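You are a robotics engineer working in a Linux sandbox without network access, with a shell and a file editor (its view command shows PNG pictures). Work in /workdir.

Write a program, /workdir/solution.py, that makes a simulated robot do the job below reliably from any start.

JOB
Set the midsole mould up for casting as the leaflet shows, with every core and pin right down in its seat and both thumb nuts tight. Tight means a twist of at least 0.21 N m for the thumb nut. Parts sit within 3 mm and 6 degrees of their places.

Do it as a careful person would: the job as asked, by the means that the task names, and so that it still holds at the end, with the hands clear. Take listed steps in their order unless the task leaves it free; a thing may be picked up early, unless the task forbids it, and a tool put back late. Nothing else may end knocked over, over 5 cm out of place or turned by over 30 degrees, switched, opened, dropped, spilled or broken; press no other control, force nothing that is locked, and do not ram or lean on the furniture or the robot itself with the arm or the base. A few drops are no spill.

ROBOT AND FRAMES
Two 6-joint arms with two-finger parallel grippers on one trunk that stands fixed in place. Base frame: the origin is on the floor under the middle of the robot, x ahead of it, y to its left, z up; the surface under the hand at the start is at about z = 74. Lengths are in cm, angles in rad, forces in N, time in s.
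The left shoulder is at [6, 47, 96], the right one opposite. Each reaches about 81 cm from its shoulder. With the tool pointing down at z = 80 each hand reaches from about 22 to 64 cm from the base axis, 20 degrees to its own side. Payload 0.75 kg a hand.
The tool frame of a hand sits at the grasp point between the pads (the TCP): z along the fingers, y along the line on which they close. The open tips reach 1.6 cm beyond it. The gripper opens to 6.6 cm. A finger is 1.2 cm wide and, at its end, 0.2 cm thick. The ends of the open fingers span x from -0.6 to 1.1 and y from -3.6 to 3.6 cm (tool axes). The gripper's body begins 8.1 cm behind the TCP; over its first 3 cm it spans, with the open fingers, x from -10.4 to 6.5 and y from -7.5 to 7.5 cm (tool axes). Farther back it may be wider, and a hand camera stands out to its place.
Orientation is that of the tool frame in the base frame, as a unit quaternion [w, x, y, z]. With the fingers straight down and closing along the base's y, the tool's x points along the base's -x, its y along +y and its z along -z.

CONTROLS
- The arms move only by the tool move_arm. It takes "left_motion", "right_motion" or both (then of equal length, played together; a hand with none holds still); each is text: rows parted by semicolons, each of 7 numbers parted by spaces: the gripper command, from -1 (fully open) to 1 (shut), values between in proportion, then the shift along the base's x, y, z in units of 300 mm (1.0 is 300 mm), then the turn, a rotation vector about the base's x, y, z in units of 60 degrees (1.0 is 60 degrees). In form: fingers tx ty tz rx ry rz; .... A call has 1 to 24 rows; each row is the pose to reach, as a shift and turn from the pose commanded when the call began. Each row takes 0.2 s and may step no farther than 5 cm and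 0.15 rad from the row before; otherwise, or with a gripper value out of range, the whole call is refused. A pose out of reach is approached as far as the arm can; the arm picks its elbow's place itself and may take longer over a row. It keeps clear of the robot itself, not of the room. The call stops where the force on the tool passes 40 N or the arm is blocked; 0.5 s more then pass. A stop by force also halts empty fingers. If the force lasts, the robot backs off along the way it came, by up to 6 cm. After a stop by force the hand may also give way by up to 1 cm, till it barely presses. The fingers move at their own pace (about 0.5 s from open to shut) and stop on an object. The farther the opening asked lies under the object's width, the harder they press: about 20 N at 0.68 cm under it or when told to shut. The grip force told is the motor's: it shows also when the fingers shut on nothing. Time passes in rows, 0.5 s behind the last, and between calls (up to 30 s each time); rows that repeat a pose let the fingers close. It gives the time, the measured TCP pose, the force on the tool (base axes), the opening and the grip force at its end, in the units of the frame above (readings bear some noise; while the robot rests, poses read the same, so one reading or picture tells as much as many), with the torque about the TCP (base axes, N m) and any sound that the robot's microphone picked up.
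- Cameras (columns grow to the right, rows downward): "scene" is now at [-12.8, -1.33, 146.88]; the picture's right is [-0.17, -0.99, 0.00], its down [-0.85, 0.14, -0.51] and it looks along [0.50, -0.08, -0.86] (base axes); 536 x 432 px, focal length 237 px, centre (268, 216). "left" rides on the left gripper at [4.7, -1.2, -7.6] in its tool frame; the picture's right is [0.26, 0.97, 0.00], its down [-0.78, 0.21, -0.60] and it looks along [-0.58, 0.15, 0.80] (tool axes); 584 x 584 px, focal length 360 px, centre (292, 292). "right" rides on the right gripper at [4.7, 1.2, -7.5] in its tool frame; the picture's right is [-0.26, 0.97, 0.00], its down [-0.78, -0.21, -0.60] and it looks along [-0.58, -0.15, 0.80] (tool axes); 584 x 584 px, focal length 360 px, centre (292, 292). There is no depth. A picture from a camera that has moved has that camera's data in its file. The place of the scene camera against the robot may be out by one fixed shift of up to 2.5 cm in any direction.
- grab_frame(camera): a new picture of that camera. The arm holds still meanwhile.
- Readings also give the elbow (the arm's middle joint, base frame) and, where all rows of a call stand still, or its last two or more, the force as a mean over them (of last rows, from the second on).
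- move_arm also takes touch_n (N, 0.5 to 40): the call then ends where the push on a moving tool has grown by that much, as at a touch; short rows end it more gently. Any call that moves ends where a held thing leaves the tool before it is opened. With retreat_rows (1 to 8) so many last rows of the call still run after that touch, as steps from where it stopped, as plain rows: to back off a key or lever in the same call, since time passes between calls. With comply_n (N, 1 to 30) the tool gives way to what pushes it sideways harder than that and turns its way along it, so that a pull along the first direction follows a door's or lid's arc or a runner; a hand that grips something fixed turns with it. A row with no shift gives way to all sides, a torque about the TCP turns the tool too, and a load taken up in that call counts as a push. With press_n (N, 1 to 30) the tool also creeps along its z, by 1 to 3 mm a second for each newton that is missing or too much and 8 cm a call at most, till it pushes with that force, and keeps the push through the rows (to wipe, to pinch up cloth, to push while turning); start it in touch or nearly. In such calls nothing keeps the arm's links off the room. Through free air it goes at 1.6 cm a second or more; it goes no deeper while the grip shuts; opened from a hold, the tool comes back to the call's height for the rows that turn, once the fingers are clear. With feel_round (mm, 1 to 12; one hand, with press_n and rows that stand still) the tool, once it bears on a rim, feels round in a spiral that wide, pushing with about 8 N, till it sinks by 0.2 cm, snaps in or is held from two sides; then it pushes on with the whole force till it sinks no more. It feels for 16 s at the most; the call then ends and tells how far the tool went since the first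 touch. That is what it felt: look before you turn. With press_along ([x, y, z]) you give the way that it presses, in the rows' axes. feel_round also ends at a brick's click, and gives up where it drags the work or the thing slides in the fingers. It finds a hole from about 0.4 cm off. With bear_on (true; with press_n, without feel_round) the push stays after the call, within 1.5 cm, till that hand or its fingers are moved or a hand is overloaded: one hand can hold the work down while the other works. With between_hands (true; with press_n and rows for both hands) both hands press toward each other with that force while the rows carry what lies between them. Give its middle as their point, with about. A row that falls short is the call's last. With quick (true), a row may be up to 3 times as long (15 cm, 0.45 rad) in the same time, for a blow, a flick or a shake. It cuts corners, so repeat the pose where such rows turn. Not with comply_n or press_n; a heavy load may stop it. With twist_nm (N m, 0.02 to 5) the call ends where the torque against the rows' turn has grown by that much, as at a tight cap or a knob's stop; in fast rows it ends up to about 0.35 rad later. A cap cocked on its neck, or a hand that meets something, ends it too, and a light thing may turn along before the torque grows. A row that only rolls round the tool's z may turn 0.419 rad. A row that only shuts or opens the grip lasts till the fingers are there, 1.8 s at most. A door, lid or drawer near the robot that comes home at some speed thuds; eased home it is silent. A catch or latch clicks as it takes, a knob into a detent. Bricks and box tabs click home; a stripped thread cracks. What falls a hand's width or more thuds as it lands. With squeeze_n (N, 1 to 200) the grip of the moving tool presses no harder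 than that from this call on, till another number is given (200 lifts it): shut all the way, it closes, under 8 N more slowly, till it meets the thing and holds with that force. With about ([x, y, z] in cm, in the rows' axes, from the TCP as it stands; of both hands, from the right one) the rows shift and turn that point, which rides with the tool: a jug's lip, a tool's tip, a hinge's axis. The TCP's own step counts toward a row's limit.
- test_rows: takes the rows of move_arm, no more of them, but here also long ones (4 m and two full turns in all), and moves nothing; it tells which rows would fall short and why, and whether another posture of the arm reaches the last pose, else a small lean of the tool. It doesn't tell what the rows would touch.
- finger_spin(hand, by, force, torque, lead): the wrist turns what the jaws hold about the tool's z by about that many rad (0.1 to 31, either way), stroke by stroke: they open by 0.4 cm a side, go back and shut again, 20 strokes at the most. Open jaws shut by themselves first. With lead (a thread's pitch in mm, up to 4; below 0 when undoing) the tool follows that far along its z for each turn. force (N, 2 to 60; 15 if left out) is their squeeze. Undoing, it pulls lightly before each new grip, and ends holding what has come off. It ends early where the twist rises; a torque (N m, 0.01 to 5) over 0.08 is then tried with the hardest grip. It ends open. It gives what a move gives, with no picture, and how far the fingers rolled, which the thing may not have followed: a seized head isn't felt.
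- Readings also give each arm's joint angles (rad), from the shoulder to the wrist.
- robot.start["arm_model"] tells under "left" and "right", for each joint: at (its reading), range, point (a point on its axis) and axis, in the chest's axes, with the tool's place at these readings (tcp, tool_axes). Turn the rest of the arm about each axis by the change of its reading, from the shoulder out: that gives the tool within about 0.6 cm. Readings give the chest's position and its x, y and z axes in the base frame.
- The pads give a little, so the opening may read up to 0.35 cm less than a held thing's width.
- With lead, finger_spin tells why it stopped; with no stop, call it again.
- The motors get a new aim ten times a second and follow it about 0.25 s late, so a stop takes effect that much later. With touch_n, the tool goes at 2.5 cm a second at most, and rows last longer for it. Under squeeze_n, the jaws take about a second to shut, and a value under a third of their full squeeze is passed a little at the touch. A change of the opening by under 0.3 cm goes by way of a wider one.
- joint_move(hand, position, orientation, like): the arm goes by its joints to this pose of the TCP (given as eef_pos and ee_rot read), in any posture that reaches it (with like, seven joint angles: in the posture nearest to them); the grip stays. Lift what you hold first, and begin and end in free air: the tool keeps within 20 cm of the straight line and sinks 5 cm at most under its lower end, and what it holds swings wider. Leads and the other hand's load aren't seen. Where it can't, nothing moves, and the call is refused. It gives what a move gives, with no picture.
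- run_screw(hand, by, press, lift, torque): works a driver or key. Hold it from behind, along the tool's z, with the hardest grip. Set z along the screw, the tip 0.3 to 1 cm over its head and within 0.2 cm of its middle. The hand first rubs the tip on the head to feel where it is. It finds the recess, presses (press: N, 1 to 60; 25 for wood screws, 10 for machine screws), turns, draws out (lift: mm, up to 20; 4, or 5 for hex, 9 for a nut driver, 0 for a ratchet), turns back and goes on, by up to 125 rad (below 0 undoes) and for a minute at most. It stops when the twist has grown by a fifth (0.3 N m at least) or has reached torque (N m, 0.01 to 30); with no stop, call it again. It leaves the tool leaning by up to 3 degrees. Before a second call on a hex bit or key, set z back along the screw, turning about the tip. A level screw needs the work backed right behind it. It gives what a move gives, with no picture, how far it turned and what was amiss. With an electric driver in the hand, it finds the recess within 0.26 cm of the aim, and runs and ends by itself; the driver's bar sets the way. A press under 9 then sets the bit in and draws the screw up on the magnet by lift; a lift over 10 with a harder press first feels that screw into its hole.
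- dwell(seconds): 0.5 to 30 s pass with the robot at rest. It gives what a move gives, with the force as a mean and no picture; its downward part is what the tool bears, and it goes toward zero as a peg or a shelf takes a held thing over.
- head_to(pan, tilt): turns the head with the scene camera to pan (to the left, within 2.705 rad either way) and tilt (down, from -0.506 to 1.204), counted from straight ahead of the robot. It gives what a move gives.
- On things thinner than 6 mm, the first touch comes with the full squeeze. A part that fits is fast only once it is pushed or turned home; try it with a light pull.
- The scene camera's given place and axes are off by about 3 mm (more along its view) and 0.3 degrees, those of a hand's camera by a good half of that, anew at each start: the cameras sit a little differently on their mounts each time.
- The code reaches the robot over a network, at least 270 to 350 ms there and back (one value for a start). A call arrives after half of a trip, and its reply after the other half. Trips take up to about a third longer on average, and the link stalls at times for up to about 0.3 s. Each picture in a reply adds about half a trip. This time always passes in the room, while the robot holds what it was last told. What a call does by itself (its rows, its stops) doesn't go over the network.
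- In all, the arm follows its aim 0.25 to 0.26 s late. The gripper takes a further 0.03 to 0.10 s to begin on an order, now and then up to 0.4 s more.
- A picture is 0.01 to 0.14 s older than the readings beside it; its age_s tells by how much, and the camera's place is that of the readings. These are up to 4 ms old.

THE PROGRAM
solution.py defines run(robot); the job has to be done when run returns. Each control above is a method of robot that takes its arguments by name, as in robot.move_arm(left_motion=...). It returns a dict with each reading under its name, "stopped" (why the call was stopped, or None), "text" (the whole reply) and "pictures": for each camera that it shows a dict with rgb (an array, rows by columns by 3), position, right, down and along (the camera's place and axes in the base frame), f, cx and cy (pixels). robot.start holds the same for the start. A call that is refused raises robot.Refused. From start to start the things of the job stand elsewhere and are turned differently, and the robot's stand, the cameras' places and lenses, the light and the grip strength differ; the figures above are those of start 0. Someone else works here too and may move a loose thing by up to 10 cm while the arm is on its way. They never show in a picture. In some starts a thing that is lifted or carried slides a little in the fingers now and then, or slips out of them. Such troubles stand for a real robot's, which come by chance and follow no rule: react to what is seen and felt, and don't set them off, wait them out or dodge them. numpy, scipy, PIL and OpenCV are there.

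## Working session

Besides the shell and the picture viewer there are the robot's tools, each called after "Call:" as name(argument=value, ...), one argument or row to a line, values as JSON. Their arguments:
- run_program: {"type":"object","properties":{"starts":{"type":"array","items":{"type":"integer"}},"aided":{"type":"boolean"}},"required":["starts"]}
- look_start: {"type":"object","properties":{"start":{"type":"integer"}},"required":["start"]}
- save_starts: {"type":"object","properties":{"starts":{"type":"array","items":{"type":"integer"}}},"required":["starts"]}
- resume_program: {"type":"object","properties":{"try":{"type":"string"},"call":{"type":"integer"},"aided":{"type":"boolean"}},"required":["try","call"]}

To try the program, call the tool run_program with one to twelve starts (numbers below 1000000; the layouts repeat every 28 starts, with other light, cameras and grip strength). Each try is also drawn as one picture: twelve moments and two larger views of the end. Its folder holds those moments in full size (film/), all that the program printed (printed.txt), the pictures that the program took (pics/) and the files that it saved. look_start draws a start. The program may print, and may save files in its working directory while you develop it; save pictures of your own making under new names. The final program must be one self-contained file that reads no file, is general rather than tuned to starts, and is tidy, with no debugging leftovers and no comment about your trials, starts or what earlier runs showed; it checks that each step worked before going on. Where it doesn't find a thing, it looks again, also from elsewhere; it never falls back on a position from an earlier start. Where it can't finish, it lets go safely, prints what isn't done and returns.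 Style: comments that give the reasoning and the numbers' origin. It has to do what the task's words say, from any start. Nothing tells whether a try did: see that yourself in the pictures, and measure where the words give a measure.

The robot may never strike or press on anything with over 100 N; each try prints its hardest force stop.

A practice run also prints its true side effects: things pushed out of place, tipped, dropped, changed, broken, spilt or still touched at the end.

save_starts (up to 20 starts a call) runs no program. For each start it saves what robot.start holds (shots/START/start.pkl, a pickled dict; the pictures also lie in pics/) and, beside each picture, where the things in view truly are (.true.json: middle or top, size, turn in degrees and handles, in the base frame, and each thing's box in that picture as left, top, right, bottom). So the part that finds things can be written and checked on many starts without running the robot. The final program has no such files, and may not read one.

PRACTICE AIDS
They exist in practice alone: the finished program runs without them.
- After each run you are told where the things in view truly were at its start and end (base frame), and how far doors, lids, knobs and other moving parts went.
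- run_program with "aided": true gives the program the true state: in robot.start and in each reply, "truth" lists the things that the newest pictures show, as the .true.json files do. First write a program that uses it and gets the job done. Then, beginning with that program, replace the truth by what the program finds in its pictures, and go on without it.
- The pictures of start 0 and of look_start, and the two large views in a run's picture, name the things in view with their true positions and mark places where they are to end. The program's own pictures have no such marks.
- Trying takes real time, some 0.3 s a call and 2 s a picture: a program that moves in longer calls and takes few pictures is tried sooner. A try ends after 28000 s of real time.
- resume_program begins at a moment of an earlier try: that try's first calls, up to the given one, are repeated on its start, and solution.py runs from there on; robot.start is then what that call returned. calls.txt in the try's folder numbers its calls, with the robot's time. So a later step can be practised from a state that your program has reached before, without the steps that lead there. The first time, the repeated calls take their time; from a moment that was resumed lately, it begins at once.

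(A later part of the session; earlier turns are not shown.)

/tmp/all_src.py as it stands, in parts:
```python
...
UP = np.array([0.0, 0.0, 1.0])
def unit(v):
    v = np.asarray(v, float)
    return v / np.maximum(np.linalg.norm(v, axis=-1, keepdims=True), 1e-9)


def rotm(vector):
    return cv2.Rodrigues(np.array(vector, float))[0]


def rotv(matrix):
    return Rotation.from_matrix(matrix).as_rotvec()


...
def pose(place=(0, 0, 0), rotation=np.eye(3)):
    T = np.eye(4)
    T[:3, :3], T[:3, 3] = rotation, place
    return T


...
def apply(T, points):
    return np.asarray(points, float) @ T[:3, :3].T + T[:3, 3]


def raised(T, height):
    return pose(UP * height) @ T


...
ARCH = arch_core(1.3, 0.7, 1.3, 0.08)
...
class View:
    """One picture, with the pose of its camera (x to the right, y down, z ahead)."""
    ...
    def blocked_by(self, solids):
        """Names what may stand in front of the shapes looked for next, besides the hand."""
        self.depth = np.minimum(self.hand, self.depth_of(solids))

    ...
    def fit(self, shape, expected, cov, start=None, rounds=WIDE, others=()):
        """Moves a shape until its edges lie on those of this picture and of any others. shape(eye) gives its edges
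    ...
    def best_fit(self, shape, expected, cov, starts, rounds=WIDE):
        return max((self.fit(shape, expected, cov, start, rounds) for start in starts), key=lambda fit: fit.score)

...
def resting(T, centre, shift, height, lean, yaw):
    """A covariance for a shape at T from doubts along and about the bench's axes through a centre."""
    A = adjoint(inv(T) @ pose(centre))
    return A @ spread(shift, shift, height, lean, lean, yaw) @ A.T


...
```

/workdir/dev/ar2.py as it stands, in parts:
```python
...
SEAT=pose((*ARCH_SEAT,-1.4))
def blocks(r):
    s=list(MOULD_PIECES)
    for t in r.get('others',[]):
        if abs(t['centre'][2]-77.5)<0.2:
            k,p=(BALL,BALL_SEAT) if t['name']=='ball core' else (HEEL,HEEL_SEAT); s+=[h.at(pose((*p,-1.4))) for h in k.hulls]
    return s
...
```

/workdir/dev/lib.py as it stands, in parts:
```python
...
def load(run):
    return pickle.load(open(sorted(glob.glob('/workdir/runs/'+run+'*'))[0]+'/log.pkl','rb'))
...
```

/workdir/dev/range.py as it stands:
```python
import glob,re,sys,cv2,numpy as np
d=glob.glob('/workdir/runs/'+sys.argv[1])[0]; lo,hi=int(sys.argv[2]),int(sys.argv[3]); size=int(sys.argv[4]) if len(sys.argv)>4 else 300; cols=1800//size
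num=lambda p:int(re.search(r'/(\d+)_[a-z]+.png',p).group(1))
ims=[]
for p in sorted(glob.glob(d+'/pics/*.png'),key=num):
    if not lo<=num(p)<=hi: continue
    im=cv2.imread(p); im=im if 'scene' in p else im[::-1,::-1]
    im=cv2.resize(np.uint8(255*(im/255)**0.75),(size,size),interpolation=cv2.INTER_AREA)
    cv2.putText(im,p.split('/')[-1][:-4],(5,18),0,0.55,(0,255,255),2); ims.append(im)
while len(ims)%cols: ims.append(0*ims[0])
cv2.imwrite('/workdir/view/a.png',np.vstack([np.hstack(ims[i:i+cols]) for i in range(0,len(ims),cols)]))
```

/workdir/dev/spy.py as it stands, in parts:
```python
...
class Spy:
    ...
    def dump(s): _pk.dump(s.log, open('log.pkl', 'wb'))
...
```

```bash
cd /workdir; python3 dev/range.py 038_start523 0 400 300; ls runs/038_start523/pics/*.png | tail -8; cat src/60_plan.py
```

```text
runs/038_start523/pics/125_right.png
runs/038_start523/pics/127_right.png
runs/038_start523/pics/139_right.png
runs/038_start523/pics/141_right.png
runs/038_start523/pics/153_right.png
runs/038_start523/pics/156_right.png
runs/038_start523/pics/163_right.png
runs/038_start523/pics/167_right.png


# ---------------------------------------------------------------- choosing how to hold and where to look from

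SPARE = 1.1                 # how much wider than a part the fingers open
LEAST_SPARE = 0.45          # where there is no room for that; the hand is set to about 0.15


def tool_axes(tilt, azimuth=0.0):
    """Fingers down, leaning by tilt toward the azimuth; the camera is on the side away from it."""
    return rotm(UP * azimuth) @ rotm((0, -tilt, 0)) @ np.diag([-1.0, 1.0, -1.0])


def hand_dots(arm, opening):
    """Points on the fingers and on the rest of the hand, in the tool's frame."""
    return finger_dots(opening), arm.body


def clearance(arm, T, dots, solids, level=-np.inf):
    """The least gap between the hand at T and some solids. The fingers aren't tested against what stays under the
    level; the body, whose shape is known less well, counts as 0.5 cm larger."""
    fingers, body = (apply(T, points) for points in dots)
    least = 5.0
    for solid in solids:
        top = solid.points[:, 2].max()
        for points, larger in ((body, 0.5), (fingers, 0.0))[:1 + (top > level + 0.1)]:
            points = points[points[:, 2] < top + least + larger]
            if len(points):
                least = min(least, solid.gap(points).min() - larger)
    # The robot keeps its hands off its own deck, which lies behind x = 17 and under z = 88. Places here are those
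    # that the head sees, so the deck is shifted with the shoulder.
    deck = min(np.maximum(points[:, 0] - 16.8 - arm.errors[12], points[:, 2] - 87.8).min()
               for points in (fingers, body))
    return min(least, deck, body[:, 2].min() - BENCH - 0.5)


class Grips:
    """Ways to hold a part: tool poses in its frame, each with the width between the pads and a cost."""

    def __init__(self, ways):
        self.poses, self.widths, self.costs = (np.array(column) for column in zip(*ways))
        self.by_ends = np.abs(self.poses[:, 2, 1]) > 0.5


def grips_for(kind):
    # The fingers close across the part's length, turned by one of these angles. An oval is so nearly round that
    # friction holds it at any angle.
    closings = {ARCH: [0, np.pi / 2], PLATE: [np.pi / 2, -np.pi / 2]}.get(
        kind, np.arange(-3, 5) * np.pi / 8 if kind.period else [0])
    ways = []

    def add(hold, axes, width, cost, depths=(0.8, 0.5, 0.25, 0.0)):
        ways.extend((pose((*kind.body.middle[:2], hold), axes) @ pose(UP * depth - TIP), width,
                     cost + 2 * (0.8 - depth) ** 2) for depth in depths)

    for closing in closings:
        width = np.ptp(kind.body.points @ heading(closing + np.pi / 2))
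        for (rank, hold), tilt in product(enumerate(kind.holds), np.arange(-36, 36) * np.pi / 36):
            cost = 0.6 * abs(np.sin(closing)) + abs(np.sin(2 * closing)) + 0.4 * rank
            add(hold, tool_axes(tilt, closing), width, cost)
        # What has rolled up to a wall is taken by its two ends, or a pin by those of its head, over the stem.
        for end in (-1, 1) * kind.rolls:
            axes = rotm(UP * closing) @ rotm((end * np.pi / 2, 0, 0))
            add(kind.height / 2, axes, kind.height, 2.0)
            if kind is PIN:
                add(kind.body.middle[2], axes, kind.height - kind.neck, 2.0, [-0.2])
    if kind is PIN:
        # A steep hand reaches well past the axis of so short a head only across its top.
        for tilt in np.arange(5, 13) * np.pi / 36:
            add(3.3, tool_axes(tilt), kind.width, 0.4, [0.5])
    return Grips(ways)


class Site:
    """A pose of a part, as a place where one arm takes it or leaves it. Each grip can be used in every turn that
    leaves the part looking the same."""

    def __init__(self, bench, arm, part, T, grips, rise=3.5, wanted=None, shunned=False):
        kind = part.kind
        self.bench, self.arm, self.part, self.T = bench, arm, part, T
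        self.grips, self.turns, self.known = grips, kind.turns, {}
        self.solids = bench.solids(part)
        self.level = bench.level_under(apply(T, kind.body.middle), part)
        if kind is PLATE:
            self.solids, self.level = self.solids + [PLATE_SLAB.at(T)], T[2, 3] + PLATE_THICKNESS
        self.tools = T @ kind.turns @ grips.poses[:, None]
        upward, height = self.tools[..., 2, :3], self.tools[..., 2, 3]
        ends = height + upward @ TIP - 0.49 * np.abs(upward[..., 0])
        floor = ends - self.level - (grips.widths[:, None] / 2 + 0.9) * np.abs(upward[..., 1])
        if abs(self.level - bench.mould[2, 3] - FLOOR) < 0.01:
            # The cavity is wide enough for the fingers, so its walls don't count. They may come down to its floor,
            # since a core that is well into its pocket drops the rest of the way.
            self.level, floor = bench.mould[2, 3], floor + 0.3
        likely = (floor > 0.28) & (upward[..., 2] < -0.45)
        if wanted is not None:
            likely &= wanted[:, None]
        tools = self.tools[likely]
        # Tilted a little with the camera low, the hand sees a part's foot and the hole under it.
        tilt = -np.arcsin(tools[:, 2, 0])
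        self.costs = np.full(floor.shape, np.inf)
        q = arm.joints_for(tools)
        self.costs[likely] = (arm.strain(q) + 0.2 * arm.strain(arm.joints_for(raised(tools, rise))) +
                              np.where(tilt > 0.25, 2.0, 4.0) * (tilt - 0.25) ** 2 +
                              8 * np.maximum(0.55 - floor[likely], 0) ** 2 +
                              0.08 * np.fmax(arm.outreach(q) - arm.LIFTING_REACH, 0) * (kind is PLATE))
        if kind.rolls and abs(T[2, 2]) < 0.7:
            # A lying part is squeezed out of the fingers unless they reach past its axis.
            self.costs += 40 * np.maximum(ends - apply(T, kind.body.middle)[2] + 0.25, 0) ** 2 * ~grips.by_ends[:, None]
        for tool in part.missed:
            self.costs += 3 * (np.abs(self.tools - tool).max((-1, -2)) < 0.35)
        self.costs += 20 * np.reshape(shunned, (-1, 1))
        self.bounds = self.costs.min(1)

    def best(self, grip):
        """The cost of a grip in its best turn, that turn, and how wide the fingers may open there."""
        if grip not in self.known:
            best = np.inf, None, None
            for spare, extra in ((SPARE, 0.0), (LEAST_SPARE, 2.5)):
                opening = self.grips.widths[grip] + spare
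                dots = hand_dots(self.arm, opening)
                for turn in np.argsort(self.costs[grip]):
                    if self.costs[grip, turn] + extra >= best[0]:
                        break
                    gap = clearance(self.arm, self.tools[grip, turn], dots, self.solids, self.level)
                    cost = self.costs[grip, turn] + extra + 6 * max(0.9 - gap, 0) ** 2
                    if gap > 0.1 and cost < best[0]:
                        best = cost, self.turns[turn], opening
            self.known[grip] = best
        return self.known[grip]

    def can_lift(self, grip):
        return (self.part.kind is not PLATE or
                plan_drag(self.bench, self.arm, self.part, self.T, self.tools[grip, 0]) is not None)


class Move:
    """The cheapest way for one arm to take a part from one site to another, if there is one below a limit."""

    def __init__(self, part, source, target, limit=np.inf):
        self.part, self.arm, self.cost, self.final = part, source.arm, np.inf, True
        self.level = source.level
        grips = source.grips
        bounds = grips.costs + source.bounds + target.bounds
        for grip in np.argsort(bounds):
            if bounds[grip] >= min(self.cost, limit):
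                break
            leave, leave_turn, leave_opening = target.best(grip)
            if (leave < np.inf and grips.costs[grip] + leave + source.best(grip)[0] < min(self.cost, limit) and
                    source.can_lift(grip)):
                take, self.take_turn, self.take_opening = source.best(grip)
                self.cost = grips.costs[grip] + leave + take
                self.grip, self.width = grips.poses[grip], grips.widths[grip]
                self.goal, self.leave_opening = target.T @ leave_turn, leave_opening


def plan_drag(bench, arm, part, T, tool):
    """The shortest free way to slide the plate from T to where the shoulder can lift it; None if there is none."""
    solids, dots = bench.solids(part), apply(T, part.kind.dots)
    dots = dots[dots[:, 2] > T[2, 3] + 0.3]

    def gaps(way):
        return np.array([solid.gap(dots + way).min() for solid in solids])

    needed = np.minimum(gaps(0 * UP) - 0.1, 1.5)
    directions = [-heading(arm.bearing(tool[:3, 3]) + turn) for turn in (0, 0.4, -0.4, 0.8, -0.8, 1.2, -1.2)]
    for length in np.arange(0, 15, 1.0):
        for direction in directions:
            way = length * direction
            if (arm.outreach(arm.joints_for(pose(way) @ tool)) < arm.LIFTING_REACH and
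                    bench.bears(apply(T, 0.6 * PLATE_SLAB.points) + way) and
                    all((gaps(part_way * direction) > needed).all() for part_way in np.arange(length, 0, -1.5))):
                return way
    return None


def free_spots(bench, part, near):
    """Poses in which a part could lie on the open bench, spot by spot outward from a point."""
    kind, solids = part.kind, bench.solids(part)
    for spot in sorted(scattered(upright((*near, BENCH)), 21, 3.0), key=lambda T: np.linalg.norm(T[:2, 3] - near)):
        poses = []
        for rest in kind.rests:
            span = 2 * np.pi if abs(rest[2, 2]) < 0.5 else kind.period or 0.1
            for yaw in np.arange(0, span - 0.01, np.pi / 6):
                T = spot @ upright((0, 0, 0), yaw_of(bench.mould) + yaw) @ rest
                dots = apply(T, kind.dots)
                if bench.bears(dots) and min(solid.gap(dots).min() for solid in solids) > (1.8 if kind is PLATE else 3):
                    poses.append(T)
        if poses:
            yield poses


def plan_move(bench, arms, parts, goal, rise, gauge):
    """The next move toward a goal for one of some like parts: straight there if that is handy enough, else to a spot
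    on the bench where either hand can take it in another way. With gauge, the last grip should be across its width."""
    grips = grips_for(parts[0].kind)
    best, least, ends = None, np.inf, []
    for part in parts:
        sources = [Site(bench, arm, part, part.T, grips) for arm in arms]
        shunned = gauge & (grips.widths > part.kind.width + 0.1)
        targets = [Site(bench, arm, part, goal, grips, rise, shunned=shunned) for arm in arms]
        ends += [(part, source, target) for source in sources for target in targets
                 if source.bounds.min() + target.bounds.min() < np.inf]
        # What lies against something may be propped up by 15 degrees, which hardly shows in the fingers. Laid on the
        # open bench, it settles flat.
        dots = apply(part.T, part.kind.dots)
        risk = 8 * (abs(part.T[2, 2]) < 0.7 and min(solid.gap(dots).min() for solid in bench.solids(part)) < 0.5)
        for source, target in zip(sources, targets):
            move = Move(part, source, target, least - risk)
            if move.cost < np.inf:
                best, least = move, move.cost + risk
    # Setting a part down and taking it again is only worth it where it spares much awkwardness.
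    extra = 4
    for part, source, target in sorted(ends, key=lambda end: end[1].bounds.min() + end[2].bounds.min()):
        # Each arm works most easily about 27 cm ahead of its shoulder and as far inward.
        near = np.mean([site.arm.chain.shoulder[:2] * (1, 0.43) + (27, 0) for site in (source, target)], axis=0)
        for count, poses in zip(range(10), free_spots(bench, part, near)):
            if source.bounds.min() + target.bounds.min() + extra >= least or (count >= 3 and least < np.inf):
                break
            for T in poses:
                first = Move(part, source, Site(bench, source.arm, part, T, grips, wanted=source.bounds < np.inf),
                             least - extra - target.bounds.min())
                if first.cost < np.inf:
                    second = Move(part, Site(bench, target.arm, part, T, grips, wanted=target.bounds < np.inf), target,
                                  least - extra - first.cost)
                    if second.cost < np.inf:
                        best, least, first.final = first, first.cost + second.cost + extra, False
    return best


def plan_turn(bench, arm, goal, rise):
    """The turn of a goal that best suits the hold that the hand has on its part, and how wide the fingers may open
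    there. The goal is None if no turn will do."""
    hold = Grips([(inv(arm.held), arm.width + 0.15, 0.0)])
    _, turn, opening = Site(bench, arm, arm.load, goal, hold, rise).best(0)
    return (None, None) if turn is None else (goal @ turn, opening)


def plan_aside(bench, arm):
    """Where the part in the hand can be put down on the bench, with the grip that it has."""
    part, dots = arm.load, hand_dots(arm, arm.width + SPARE)
    for poses in free_spots(bench, part, arm.chain.shoulder[:2] * (1, 0.55) + (30, 0)):
        poses = (np.array(poses)[:, None] @ part.kind.turns).reshape(-1, 4, 4)
        tools = poses @ inv(arm.held)
        costs = arm.strain(arm.joints_for(tools)) + 3 * (1 + tools[:, 2, 2])
        for k in np.argsort(costs)[:np.isfinite(costs).sum()]:
            if (apply(tools[k], dots[0])[:, 2].min() > BENCH and
                    clearance(arm, tools[k], dots, bench.solids(part)) > 0.5):
                return poses[k]
    raise Missing(f"there is no room to put the {part.kind.name} down")


def plan_stroke(bench, arm, nut, centre, opening):
    """A cost, the tool's pose at the beginning of a clockwise stroke on a nut that is down, and the stroke's angle.
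    The nut has eight flats, so a stroke is a whole number of eighths."""
    dots, solids, choices = hand_dots(arm, opening), bench.solids(nut), []
    for eighths in (4, 3, 2, 1):
        span = eighths * np.pi / 4
        for tilt in np.arange(0, 1.0, 0.05):
            for middle in arm.bearing(centre) + np.arange(-1.2, 1.21, 0.1):
                # The fingers' ends stay 0.45 over the plate and reach a little past the stud.
                T = pose(centre + UP * (0.55 + 0.25 * np.sin(tilt) + 0.35 * np.cos(tilt)),
                         tool_axes(tilt, middle + span / 2)) @ pose(0.35 * UP - TIP)
                poses = swung(T, centre, np.linspace(0.1, -span - 0.25, 9))
                strain = arm.strain(arm.joints_for(np.array([poses, raised(poses, THREAD + 0.3)])))
                choices.append((strain.max() + 3 * tilt ** 2 + 4 / eighths, T, span, poses))
    for cost, T, span, poses in sorted(choices, key=lambda choice: choice[0]):
        if cost < np.inf and all(clearance(arm, P, dots, solids, centre[2]) > 0.45 for P in poses):
            return cost, T, span
    return np.inf, None, None


def viewpoint(bench, arm, point, distance, slant=0.8, side=0.0):
    """A cost and a tool pose from which the hand's camera sees a point. The line of sight should lean by slant from
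    the vertical and be turned by side from the arm's own bearing."""
    solids, dots, choices = bench.solids(), hand_dots(arm, arm.FULL_WIDTH), []
    for tilt in np.arange(-0.2, 0.9, 0.15):
        for turn in np.arange(-1.5, 1.6, 0.25):
            axes = tool_axes(tilt, arm.bearing(point) + turn)
            for lower in (0.0, 0.25, 0.45):
                sight = axes @ rotm((0, lower, 0)) @ arm.mount[:3, 2]
                for further in (1.0, 1.12, 1.3, 1.6):
                    choices.append((pose(point - further * distance * sight - axes @ arm.mount[:3, 3], axes),
                                    12 * (np.arccos(-sight[2]) - slant) ** 2 + 3 * (turn - side) ** 2 + lower +
                                    4 * (further - 1)))
    poses, costs = (np.array(column) for column in zip(*choices))
    costs += arm.strain(arm.joints_for(poses))
    blocks = [solid for solid in solids if solid.gap(point) > 0.8]
    for k in np.argsort(costs)[:np.isfinite(costs).sum()]:
        eye = apply(poses[k], arm.mount[:3, 3])
        if (apply(poses[k], dots[0])[:, 2].min() > BENCH + 3 and
                not any(solid.hides(point, eye, 0.6) for solid in blocks) and
                clearance(arm, poses[k], dots, solids) > (1.5 if arm.calibrated else 4.5)):
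            return costs[k], poses[k]
    return np.inf, None


def plan_way(bench, arm, goal):
    """Joint values up, across and down to a tool pose. The way is as low as is safe, so that a part that slips
    doesn't fall far."""
    here, solids = arm.tool, bench.solids(arm.load)
    fingers, body = hand_dots(arm, max(arm.width, arm.opening))
    if arm.load is not None:
        fingers = np.vstack([fingers, apply(arm.held, arm.load.kind.dots)])
    step = 3.0 if arm.load is None else 2.2

    def gap(T):
        return clearance(arm, T, (fingers, body), solids)

    def free(poses, margin):
        return all(gap(T) > margin for T in poses)

    def lifted(T, height, back):
        """T at that height, and at least so far back toward the shoulder as the arm's length asks for."""
        for way in np.arange(back, 15, 1.0):
            P = pose(UP * max(height - T[2, 3], 0) - way * heading(arm.bearing(T[:3, 3]))) @ T
            if arm.joints_for(P)[2] > 0.45:
                slope = (between(T, P, share) for share in np.linspace(0.2, 1, 5))
                return P if not way or free(slope, min(gap(T) - 0.1, 1.4)) else None
        return None

    for back in (0, 5, 10):
        for height in min(here[2, 3], goal[2, 3]) + np.arange(0, 24, 1.5):
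            start, end = lifted(here, height, back), lifted(goal, height, back)
            if start is None or end is None:
                continue
            across = arm.arc(start, end, step)
            poses = [start] + [arm.tool_at(q) for q in across]
            if all(apply(T, fingers)[:, 2].min() > BENCH + 2.5 for T in poses) and free(poses, 1.4):
                # The arm follows 0.25 s late; a row's wait at each corner keeps it from cutting them.
                up = [] if apart(start, here) < 0.2 else [arm.line(here, start, 1.5), arm.joints_for(start)]
                down = [] if apart(end, goal) < 0.01 else [across[-1], arm.line(end, goal, 1.5)]
                return np.vstack(up + [across] + down)
    raise Setback("no free way")
```

```bash
cd /workdir; python3 - <<'E'
import pickle
for r in ('523','515'):
  L=pickle.load(open('/workdir/runs/038_start%s/log.pkl'%r,'rb'))
  last=None
  for n in range(len(L)):
    T=L[n]['out'].get('truth'); T=(T['things'] if isinstance(T,dict) else T) or []
    a=[t for t in T if t['name']=='arch core']
    if a and a!=last: print(r,n,a[0]['centre'],a[0]['yaw'],a[0]['tilt'],a[0]['foot_top_z']); last=a
E
sed -i 's/\[-85:\]/[-99:]/' dev/ar1.py; sed -i "s#'/workdir/runs/0\[23\]\*/log.pkl'))\[-99:\]#'/workdir/runs/03[78]*/log.pkl'))#" dev/ar1.py; tail -2 dev/ar1.py; python3 dev/ar1.py; nproc
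```

```text
523 0 [42.2, -33.4, 74.6] -82.0 0 [74.0, 75.3]
523 21 [42.2, -33.3, 74.7] -82.0 1 [74.0, 75.3]
523 22 [42.3, -33.3, 76.9] -83.0 1 [76.3, 77.6]
523 24 [58.7, -11.9, 81.9] -92.0 5 [81.2, 82.7]
523 25 [57.1, -5.9, 78.2] -90.0 1 [77.5, 78.8]
523 26 [57.1, -5.9, 78.1] -90.0 1 [77.5, 78.8]
523 27 [58.0, -5.4, 78.8] -90.0 1 [78.2, 79.5]
523 29 [57.9, -5.7, 78.2] -90.0 0 [77.6, 78.9]
523 30 [57.9, -5.7, 78.2] -90.0 1 [77.5, 78.9]
523 31 [57.9, -5.6, 78.2] -90.0 1 [77.6, 78.9]
523 32 [57.9, -5.5, 77.7] -90.0 0 [77.0, 78.3]
523 33 [58.3, -5.5, 77.3] -89.0 38 [76.3, 78.2]
523 58 [58.4, -5.7, 77.3] -90.0 38 [76.4, 78.3]
523 59 [58.2, -5.7, 79.2] -90.0 39 [78.2, 80.2]
523 60 [58.2, -5.7, 79.2] -90.0 39 [78.3, 80.2]
523 61 [39.4, -22.2, 77.3] -91.0 78 [76.4, 78.2]
523 62 [39.4, -22.2, 77.3] -91.0 78 [76.4, 78.1]
523 63 [39.3, -22.4, 74.8] -91.0 78 [74.0, 75.7]
523 64 [39.5, -22.4, 74.7] -91.0 90 [74.0, 75.4]
523 70 [39.7, -22.4, 74.7] -91.0 90 [74.0, 75.4]
523 79 [39.8, -22.3, 74.7] -91.0 90 [74.0, 75.4]
523 80 [39.7, -22.2, 76.8] -91.0 90 [76.1, 77.5]
523 81 [39.7, -22.2, 76.8] -91.0 90 [76.1, 77.6]
523 82 [30.3, -28.2, 78.9] -152.0 148 [77.8, 80.0]
523 83 [38.9, -22.6, 76.4] -179.0 179 [75.7, 77.0]
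523 85 [39.3, -22.5, 74.6] -179.0 180 [74.0, 75.3]
523 93 [39.3, -22.5, 74.7] -179.0 180 [74.0, 75.3]
523 94 [39.1, -22.5, 76.6] -179.0 180 [75.9, 77.2]
523 95 [39.1, -22.5, 76.6] -179.0 180 [75.9, 77.3]
523 96 [57.1, -6.5, 80.4] 95.0 176 [79.7, 81.2]
523 97 [58.2, -6.0, 78.6] 90.0 177 [77.8, 79.3]
523 98 [58.2, -6.0, 78.5] 90.0 177 [77.8, 79.3]
523 99 [58.3, -5.9, 78.8] 90.0 179 [78.1, 79.4]
523 100 [58.3, -5.9, 78.8] 90.0 179 [78.1, 79.5]
523 101 [58.2, -5.9, 78.2] 90.0 179 [77.5, 78.9]
523 102 [58.5, -5.8, 78.6] 90.0 179 [78.0, 79.3]
523 103 [58.3, -5.8, 78.3] 90.0 179 [77.6, 79.0]
523 104 [58.2, -5.8, 77.7] 90.0 178 [77.0, 78.4]
523 105 [58.2, -5.9, 77.8] 90.0 179 [77.1, 78.4]
523 106 [58.3, -5.9, 77.7] 90.0 179 [77.0, 78.3]
523 107 [58.4, -6.0, 77.6] 89.0 179 [77.0, 78.3]
523 108 [58.2, -5.8, 77.7] 89.0 179 [77.0, 78.3]
523 109 [58.4, -5.8, 78.9] 89.0 178 [78.2, 79.6]
523 110 [58.4, -5.8, 78.9] 89.0 178 [78.3, 79.6]
523 111 [58.2, -5.9, 78.7] 90.0 180 [78.0, 79.3]
523 112 [58.2, -5.9, 78.7] 90.0 180 [78.0, 79.4]
523 113 [58.3, -5.8, 78.3] 90.0 179 [77.7, 79.0]
523 114 [58.1, -5.7, 78.2] 90.0 180 [77.6, 78.9]
523 115 [58.3, -5.6, 78.5] 90.0 179 [77.9, 79.2]
523 116 [58.3, -5.7, 78.3] 90.0 179 [77.6, 79.0]
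523 117 [58.3, -5.9, 77.8] 90.0 178 [77.1, 78.5]
523 118 [58.1, -5.9, 77.7] 90.0 179 [77.0, 78.4]
523 119 [58.3, -6.0, 77.7] 90.0 177 [77.0, 78.4]
523 120 [58.3, -6.1, 77.7] 89.0 178 [77.0, 78.4]
523 121 [58.3, -5.9, 77.7] 89.0 178 [77.0, 78.4]
523 122 [58.4, -5.9, 78.8] 89.0 178 [78.1, 79.5]
523 124 [58.2, -5.8, 79.3] 89.0 180 [78.6, 79.9]
523 126 [58.4, -5.5, 78.2] 89.0 180 [77.5, 78.8]
523 127 [58.3, -5.6, 78.2] 90.0 179 [77.5, 78.8]
523 128 [58.2, -5.7, 77.5] 90.0 180 [76.8, 78.1]
523 129 [58.2, -5.7, 77.2] 90.0 180 [76.5, 77.9]
515 0 [41.3, -35.3, 74.6] -63.0 0 [74.0, 75.3]
515 15 [38.9, -29.6, 74.6] -61.0 0 [74.0, 75.3]
515 35 [39.0, -29.5, 74.7] -61.0 0 [74.0, 75.3]
515 36 [39.1, -29.4, 77.0] -61.0 1 [76.3, 77.6]
515 38 [38.1, -22.6, 78.0] 30.0 1 [77.3, 78.6]
515 39 [37.9, -22.7, 76.1] 30.0 1 [75.4, 76.8]
515 41 [38.4, -22.5, 74.7] 30.0 1 [74.0, 75.3]
515 42 [38.4, -22.5, 74.6] 30.0 0 [74.0, 75.3]
515 50 [38.5, -22.6, 74.7] 30.0 0 [74.0, 75.3]
515 51 [38.4, -22.7, 76.8] 30.0 1 [76.1, 77.4]
515 52 [38.4, -22.7, 76.8] 30.0 1 [76.1, 77.5]
515 53 [58.3, -5.8, 78.3] 90.0 1 [77.6, 78.9]
515 54 [58.2, -5.9, 78.0] 90.0 1 [77.3, 78.7]
515 56 [58.5, -5.5, 78.3] 90.0 1 [77.6, 78.9]
515 57 [58.5, -5.4, 78.2] 90.0 1 [77.5, 78.9]
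515 58 [58.5, -5.5, 78.1] 90.0 2 [77.4, 78.8]
515 59 [58.6, -5.6, 78.1] 90.0 2 [77.4, 78.8]
515 61 [58.6, -5.6, 77.7] 89.0 1 [77.0, 78.4]
515 62 [58.3, -5.6, 77.3] 90.0 37 [76.3, 78.2]
515 147 [58.3, -5.7, 77.3] 90.0 37 [76.3, 78.2]
515 148 [58.0, -5.7, 79.0] 90.0 35 [78.0, 79.9]
515 150 [39.2, -19.3, 81.9] 176.0 1 [81.3, 82.6]
515 151 [37.9, -19.9, 77.2] -180.0 2 [76.5, 77.9]
515 152 [37.9, -19.9, 77.2] -180.0 2 [76.5, 77.8]
515 153 [38.3, -19.7, 76.5] 180.0 1 [75.8, 77.1]
515 155 [38.2, -19.6, 74.7] 179.0 1 [74.0, 75.3]
515 156 [38.2, -19.6, 74.6] 179.0 0 [74.0, 75.3]
515 163 [38.1, -19.6, 76.7] 179.0 1 [76.0, 77.3]
515 165 [56.2, -7.1, 80.6] -100.0 5 [79.9, 81.3]
515 166 [57.8, -5.7, 78.5] -91.0 2 [77.8, 79.1]
515 167 [57.8, -5.7, 78.4] -91.0 2 [77.8, 79.1]
515 168 [58.2, -5.7, 78.8] -90.0 0 [78.1, 79.4]
515 170 [58.1, -5.5, 78.5] -90.0 1 [77.9, 79.2]
515 171 [58.0, -5.5, 78.3] -90.0 1 [77.6, 79.0]
515 172 [58.1, -5.6, 78.3] -90.0 1 [77.7, 79.0]
515 173 [58.1, -5.6, 77.7] -90.0 2 [77.0, 78.4]
515 174 [58.1, -5.6, 77.7] -90.0 1 [77.0, 78.4]
515 175 [58.0, -5.5, 77.7] -90.0 1 [77.0, 78.4]
515 176 [58.1, -5.8, 77.7] -90.0 0 [77.0, 78.3]
515 177 [58.1, -5.5, 77.7] -90.0 1 [77.0, 78.3]
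515 178 [58.1, -5.6, 78.6] -90.0 1 [78.0, 79.3]
515 180 [58.2, -5.7, 78.2] -89.0 2 [77.5, 78.9]
515 181 [58.2, -5.7, 78.2] -90.0 2 [77.5, 78.9]
515 182 [58.0, -5.5, 78.2] -90.0 2 [77.5, 78.9]
515 183 [58.0, -5.6, 78.2] -90.0 2 [77.5, 78.9]
515 184 [58.1, -5.6, 78.2] -89.0 2 [77.5, 78.9]
515 185 [58.2, -5.5, 78.1] -89.0 2 [77.4, 78.8]
515 186 [58.0, -5.5, 77.9] -90.0 2 [77.2, 78.6]
515 187 [58.0, -5.5, 78.0] -90.0 2 [77.2, 78.7]
515 188 [57.9, -5.6, 77.8] -90.0 2 [77.2, 78.5]
515 189 [58.1, -5.5, 78.0] -89.0 2 [77.3, 78.7]
515 190 [58.1, -5.4, 79.0] -89.0 2 [78.3, 79.7]
515 192 [57.9, -5.7, 79.1] -90.0 0 [78.5, 79.8]
515 194 [58.3, -5.6, 78.1] -90.0 0 [77.5, 78.8]
515 195 [58.3, -5.5, 77.8] -90.0 0 [77.1, 78.4]
515 196 [58.2, -5.7, 77.4] -90.0 1 [76.8, 78.1]
515 197 [58.2, -5.7, 77.0] -90.0 0 [76.4, 77.7]
if __name__=='__main__':
    with Pool(6) as p: print(p.map(one,sorted(d[:-8] for d in glob.glob('/workdir/runs/03[78]*/log.pkl'))))
[2, 2, 2, 2, 2, 2, 11, 10, 10, 10, 34, 5, 10, 10]
2
```

```bash
cd /workdir; python3 - <<'E'
import pickle
for r in ('523',):
  L=pickle.load(open('/workdir/runs/038_start%s/log.pkl'%r,'rb'))
  for n in range(126,len(L)):
    T=L[n]['out'].get('truth'); T=(T['things'] if isinstance(T,dict) else T) or []
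    a=[t for t in T if t['name']=='arch core']
    print(n,L[n].get('name'),bool(L[n].get('jpg')),[(t['centre'],t['foot_top_z']) for t in a],len(T))
E
cat > dev/ar3.py <<'E'
exec(open('/workdir/dev/ar2.py').read().split("def test")[0])
def test(v):
    T=SEAT; mid=UP*0.65
    starts={'lev':T}
    for p in (-0.25,0.25): starts['p%+.2f'%p]=T@pose(0.3*UP,rotm((0,p,0)))
    for r in (-0.75,0.75): starts['r%+.2f'%r]=T@pose(mid+0.28*UP,rotm((r,0,0)))@pose(-mid)
    out={}
    for k,S in starts.items():
        E=T if k[0]!='r' else S
        f=v.fit(ARCH.edges,E,resting(E,apply(E,mid),0.1,0.5 if k[0]!='r' else 0.1,0.15,0.1),S)
        out[k]=(f.share,f.score,f.in_sight,*rotv(T[:3,:3].T@f.T[:3,:3])[:2],apply(f.T,mid)[2]-apply(T,mid)[2])
    f=v.best_fit(ARCH.edges,T,resting(T,T[:3,3],0.05,0.5,0.01,0.1),[raised(T,h) for h in (0,0.3,0.6)])
    out['down']=(f.share,f.score,f.in_sight,0,0,f.T[2,3]+1.4)
    return out
def one(f):
    out=[]
    for r in pickle.load(open(f,'rb')):
        v=View(dict(r['pic'],rgb=cv2.imdecode(r['jpg'],1))); v.camera=r['cam']; v.hand=r['hand'].astype(np.float32); v.blocked_by(blocks(r))
        d=apply(SEAT,UP*1.3)-v.camera[:3,3]
        out.append((r['run'],r['n'],r['truth']['tilt'],r['truth']['centre'][2],np.degrees(np.arctan2(d[1],d[0])),np.linalg.norm(d),np.arccos(-unit(d)[2]),r['w'],test(v)))
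    return out
if __name__=='__main__':
    with Pool(2) as p: R=sum(p.map(one,sorted(glob.glob('/tmp/arch/*.pkl'))),[])
    pickle.dump(R,open('/tmp/ar3.pkl','wb')); print(len(R))
E
time python3 dev/ar3.py
```

```text
126 move_arm False [([58.4, -5.5, 78.2], [77.5, 78.8])] 7
127 move_arm False [([58.3, -5.6, 78.2], [77.5, 78.8])] 7
128 move_arm False [([58.2, -5.7, 77.5], [76.8, 78.1])] 7
129 move_arm False [([58.2, -5.7, 77.2], [76.5, 77.9])] 7
130 move_arm False [] 0
131 move_arm False [] 0
132 grab_frame True [] 0
133 move_arm False [] 0
134 move_arm False [] 0
135 grab_frame True [] 0
136 move_arm False [] 0
137 move_arm False [] 0
949
real	1m16.352s
user	2m19.926s
sys	0m0.829s
```

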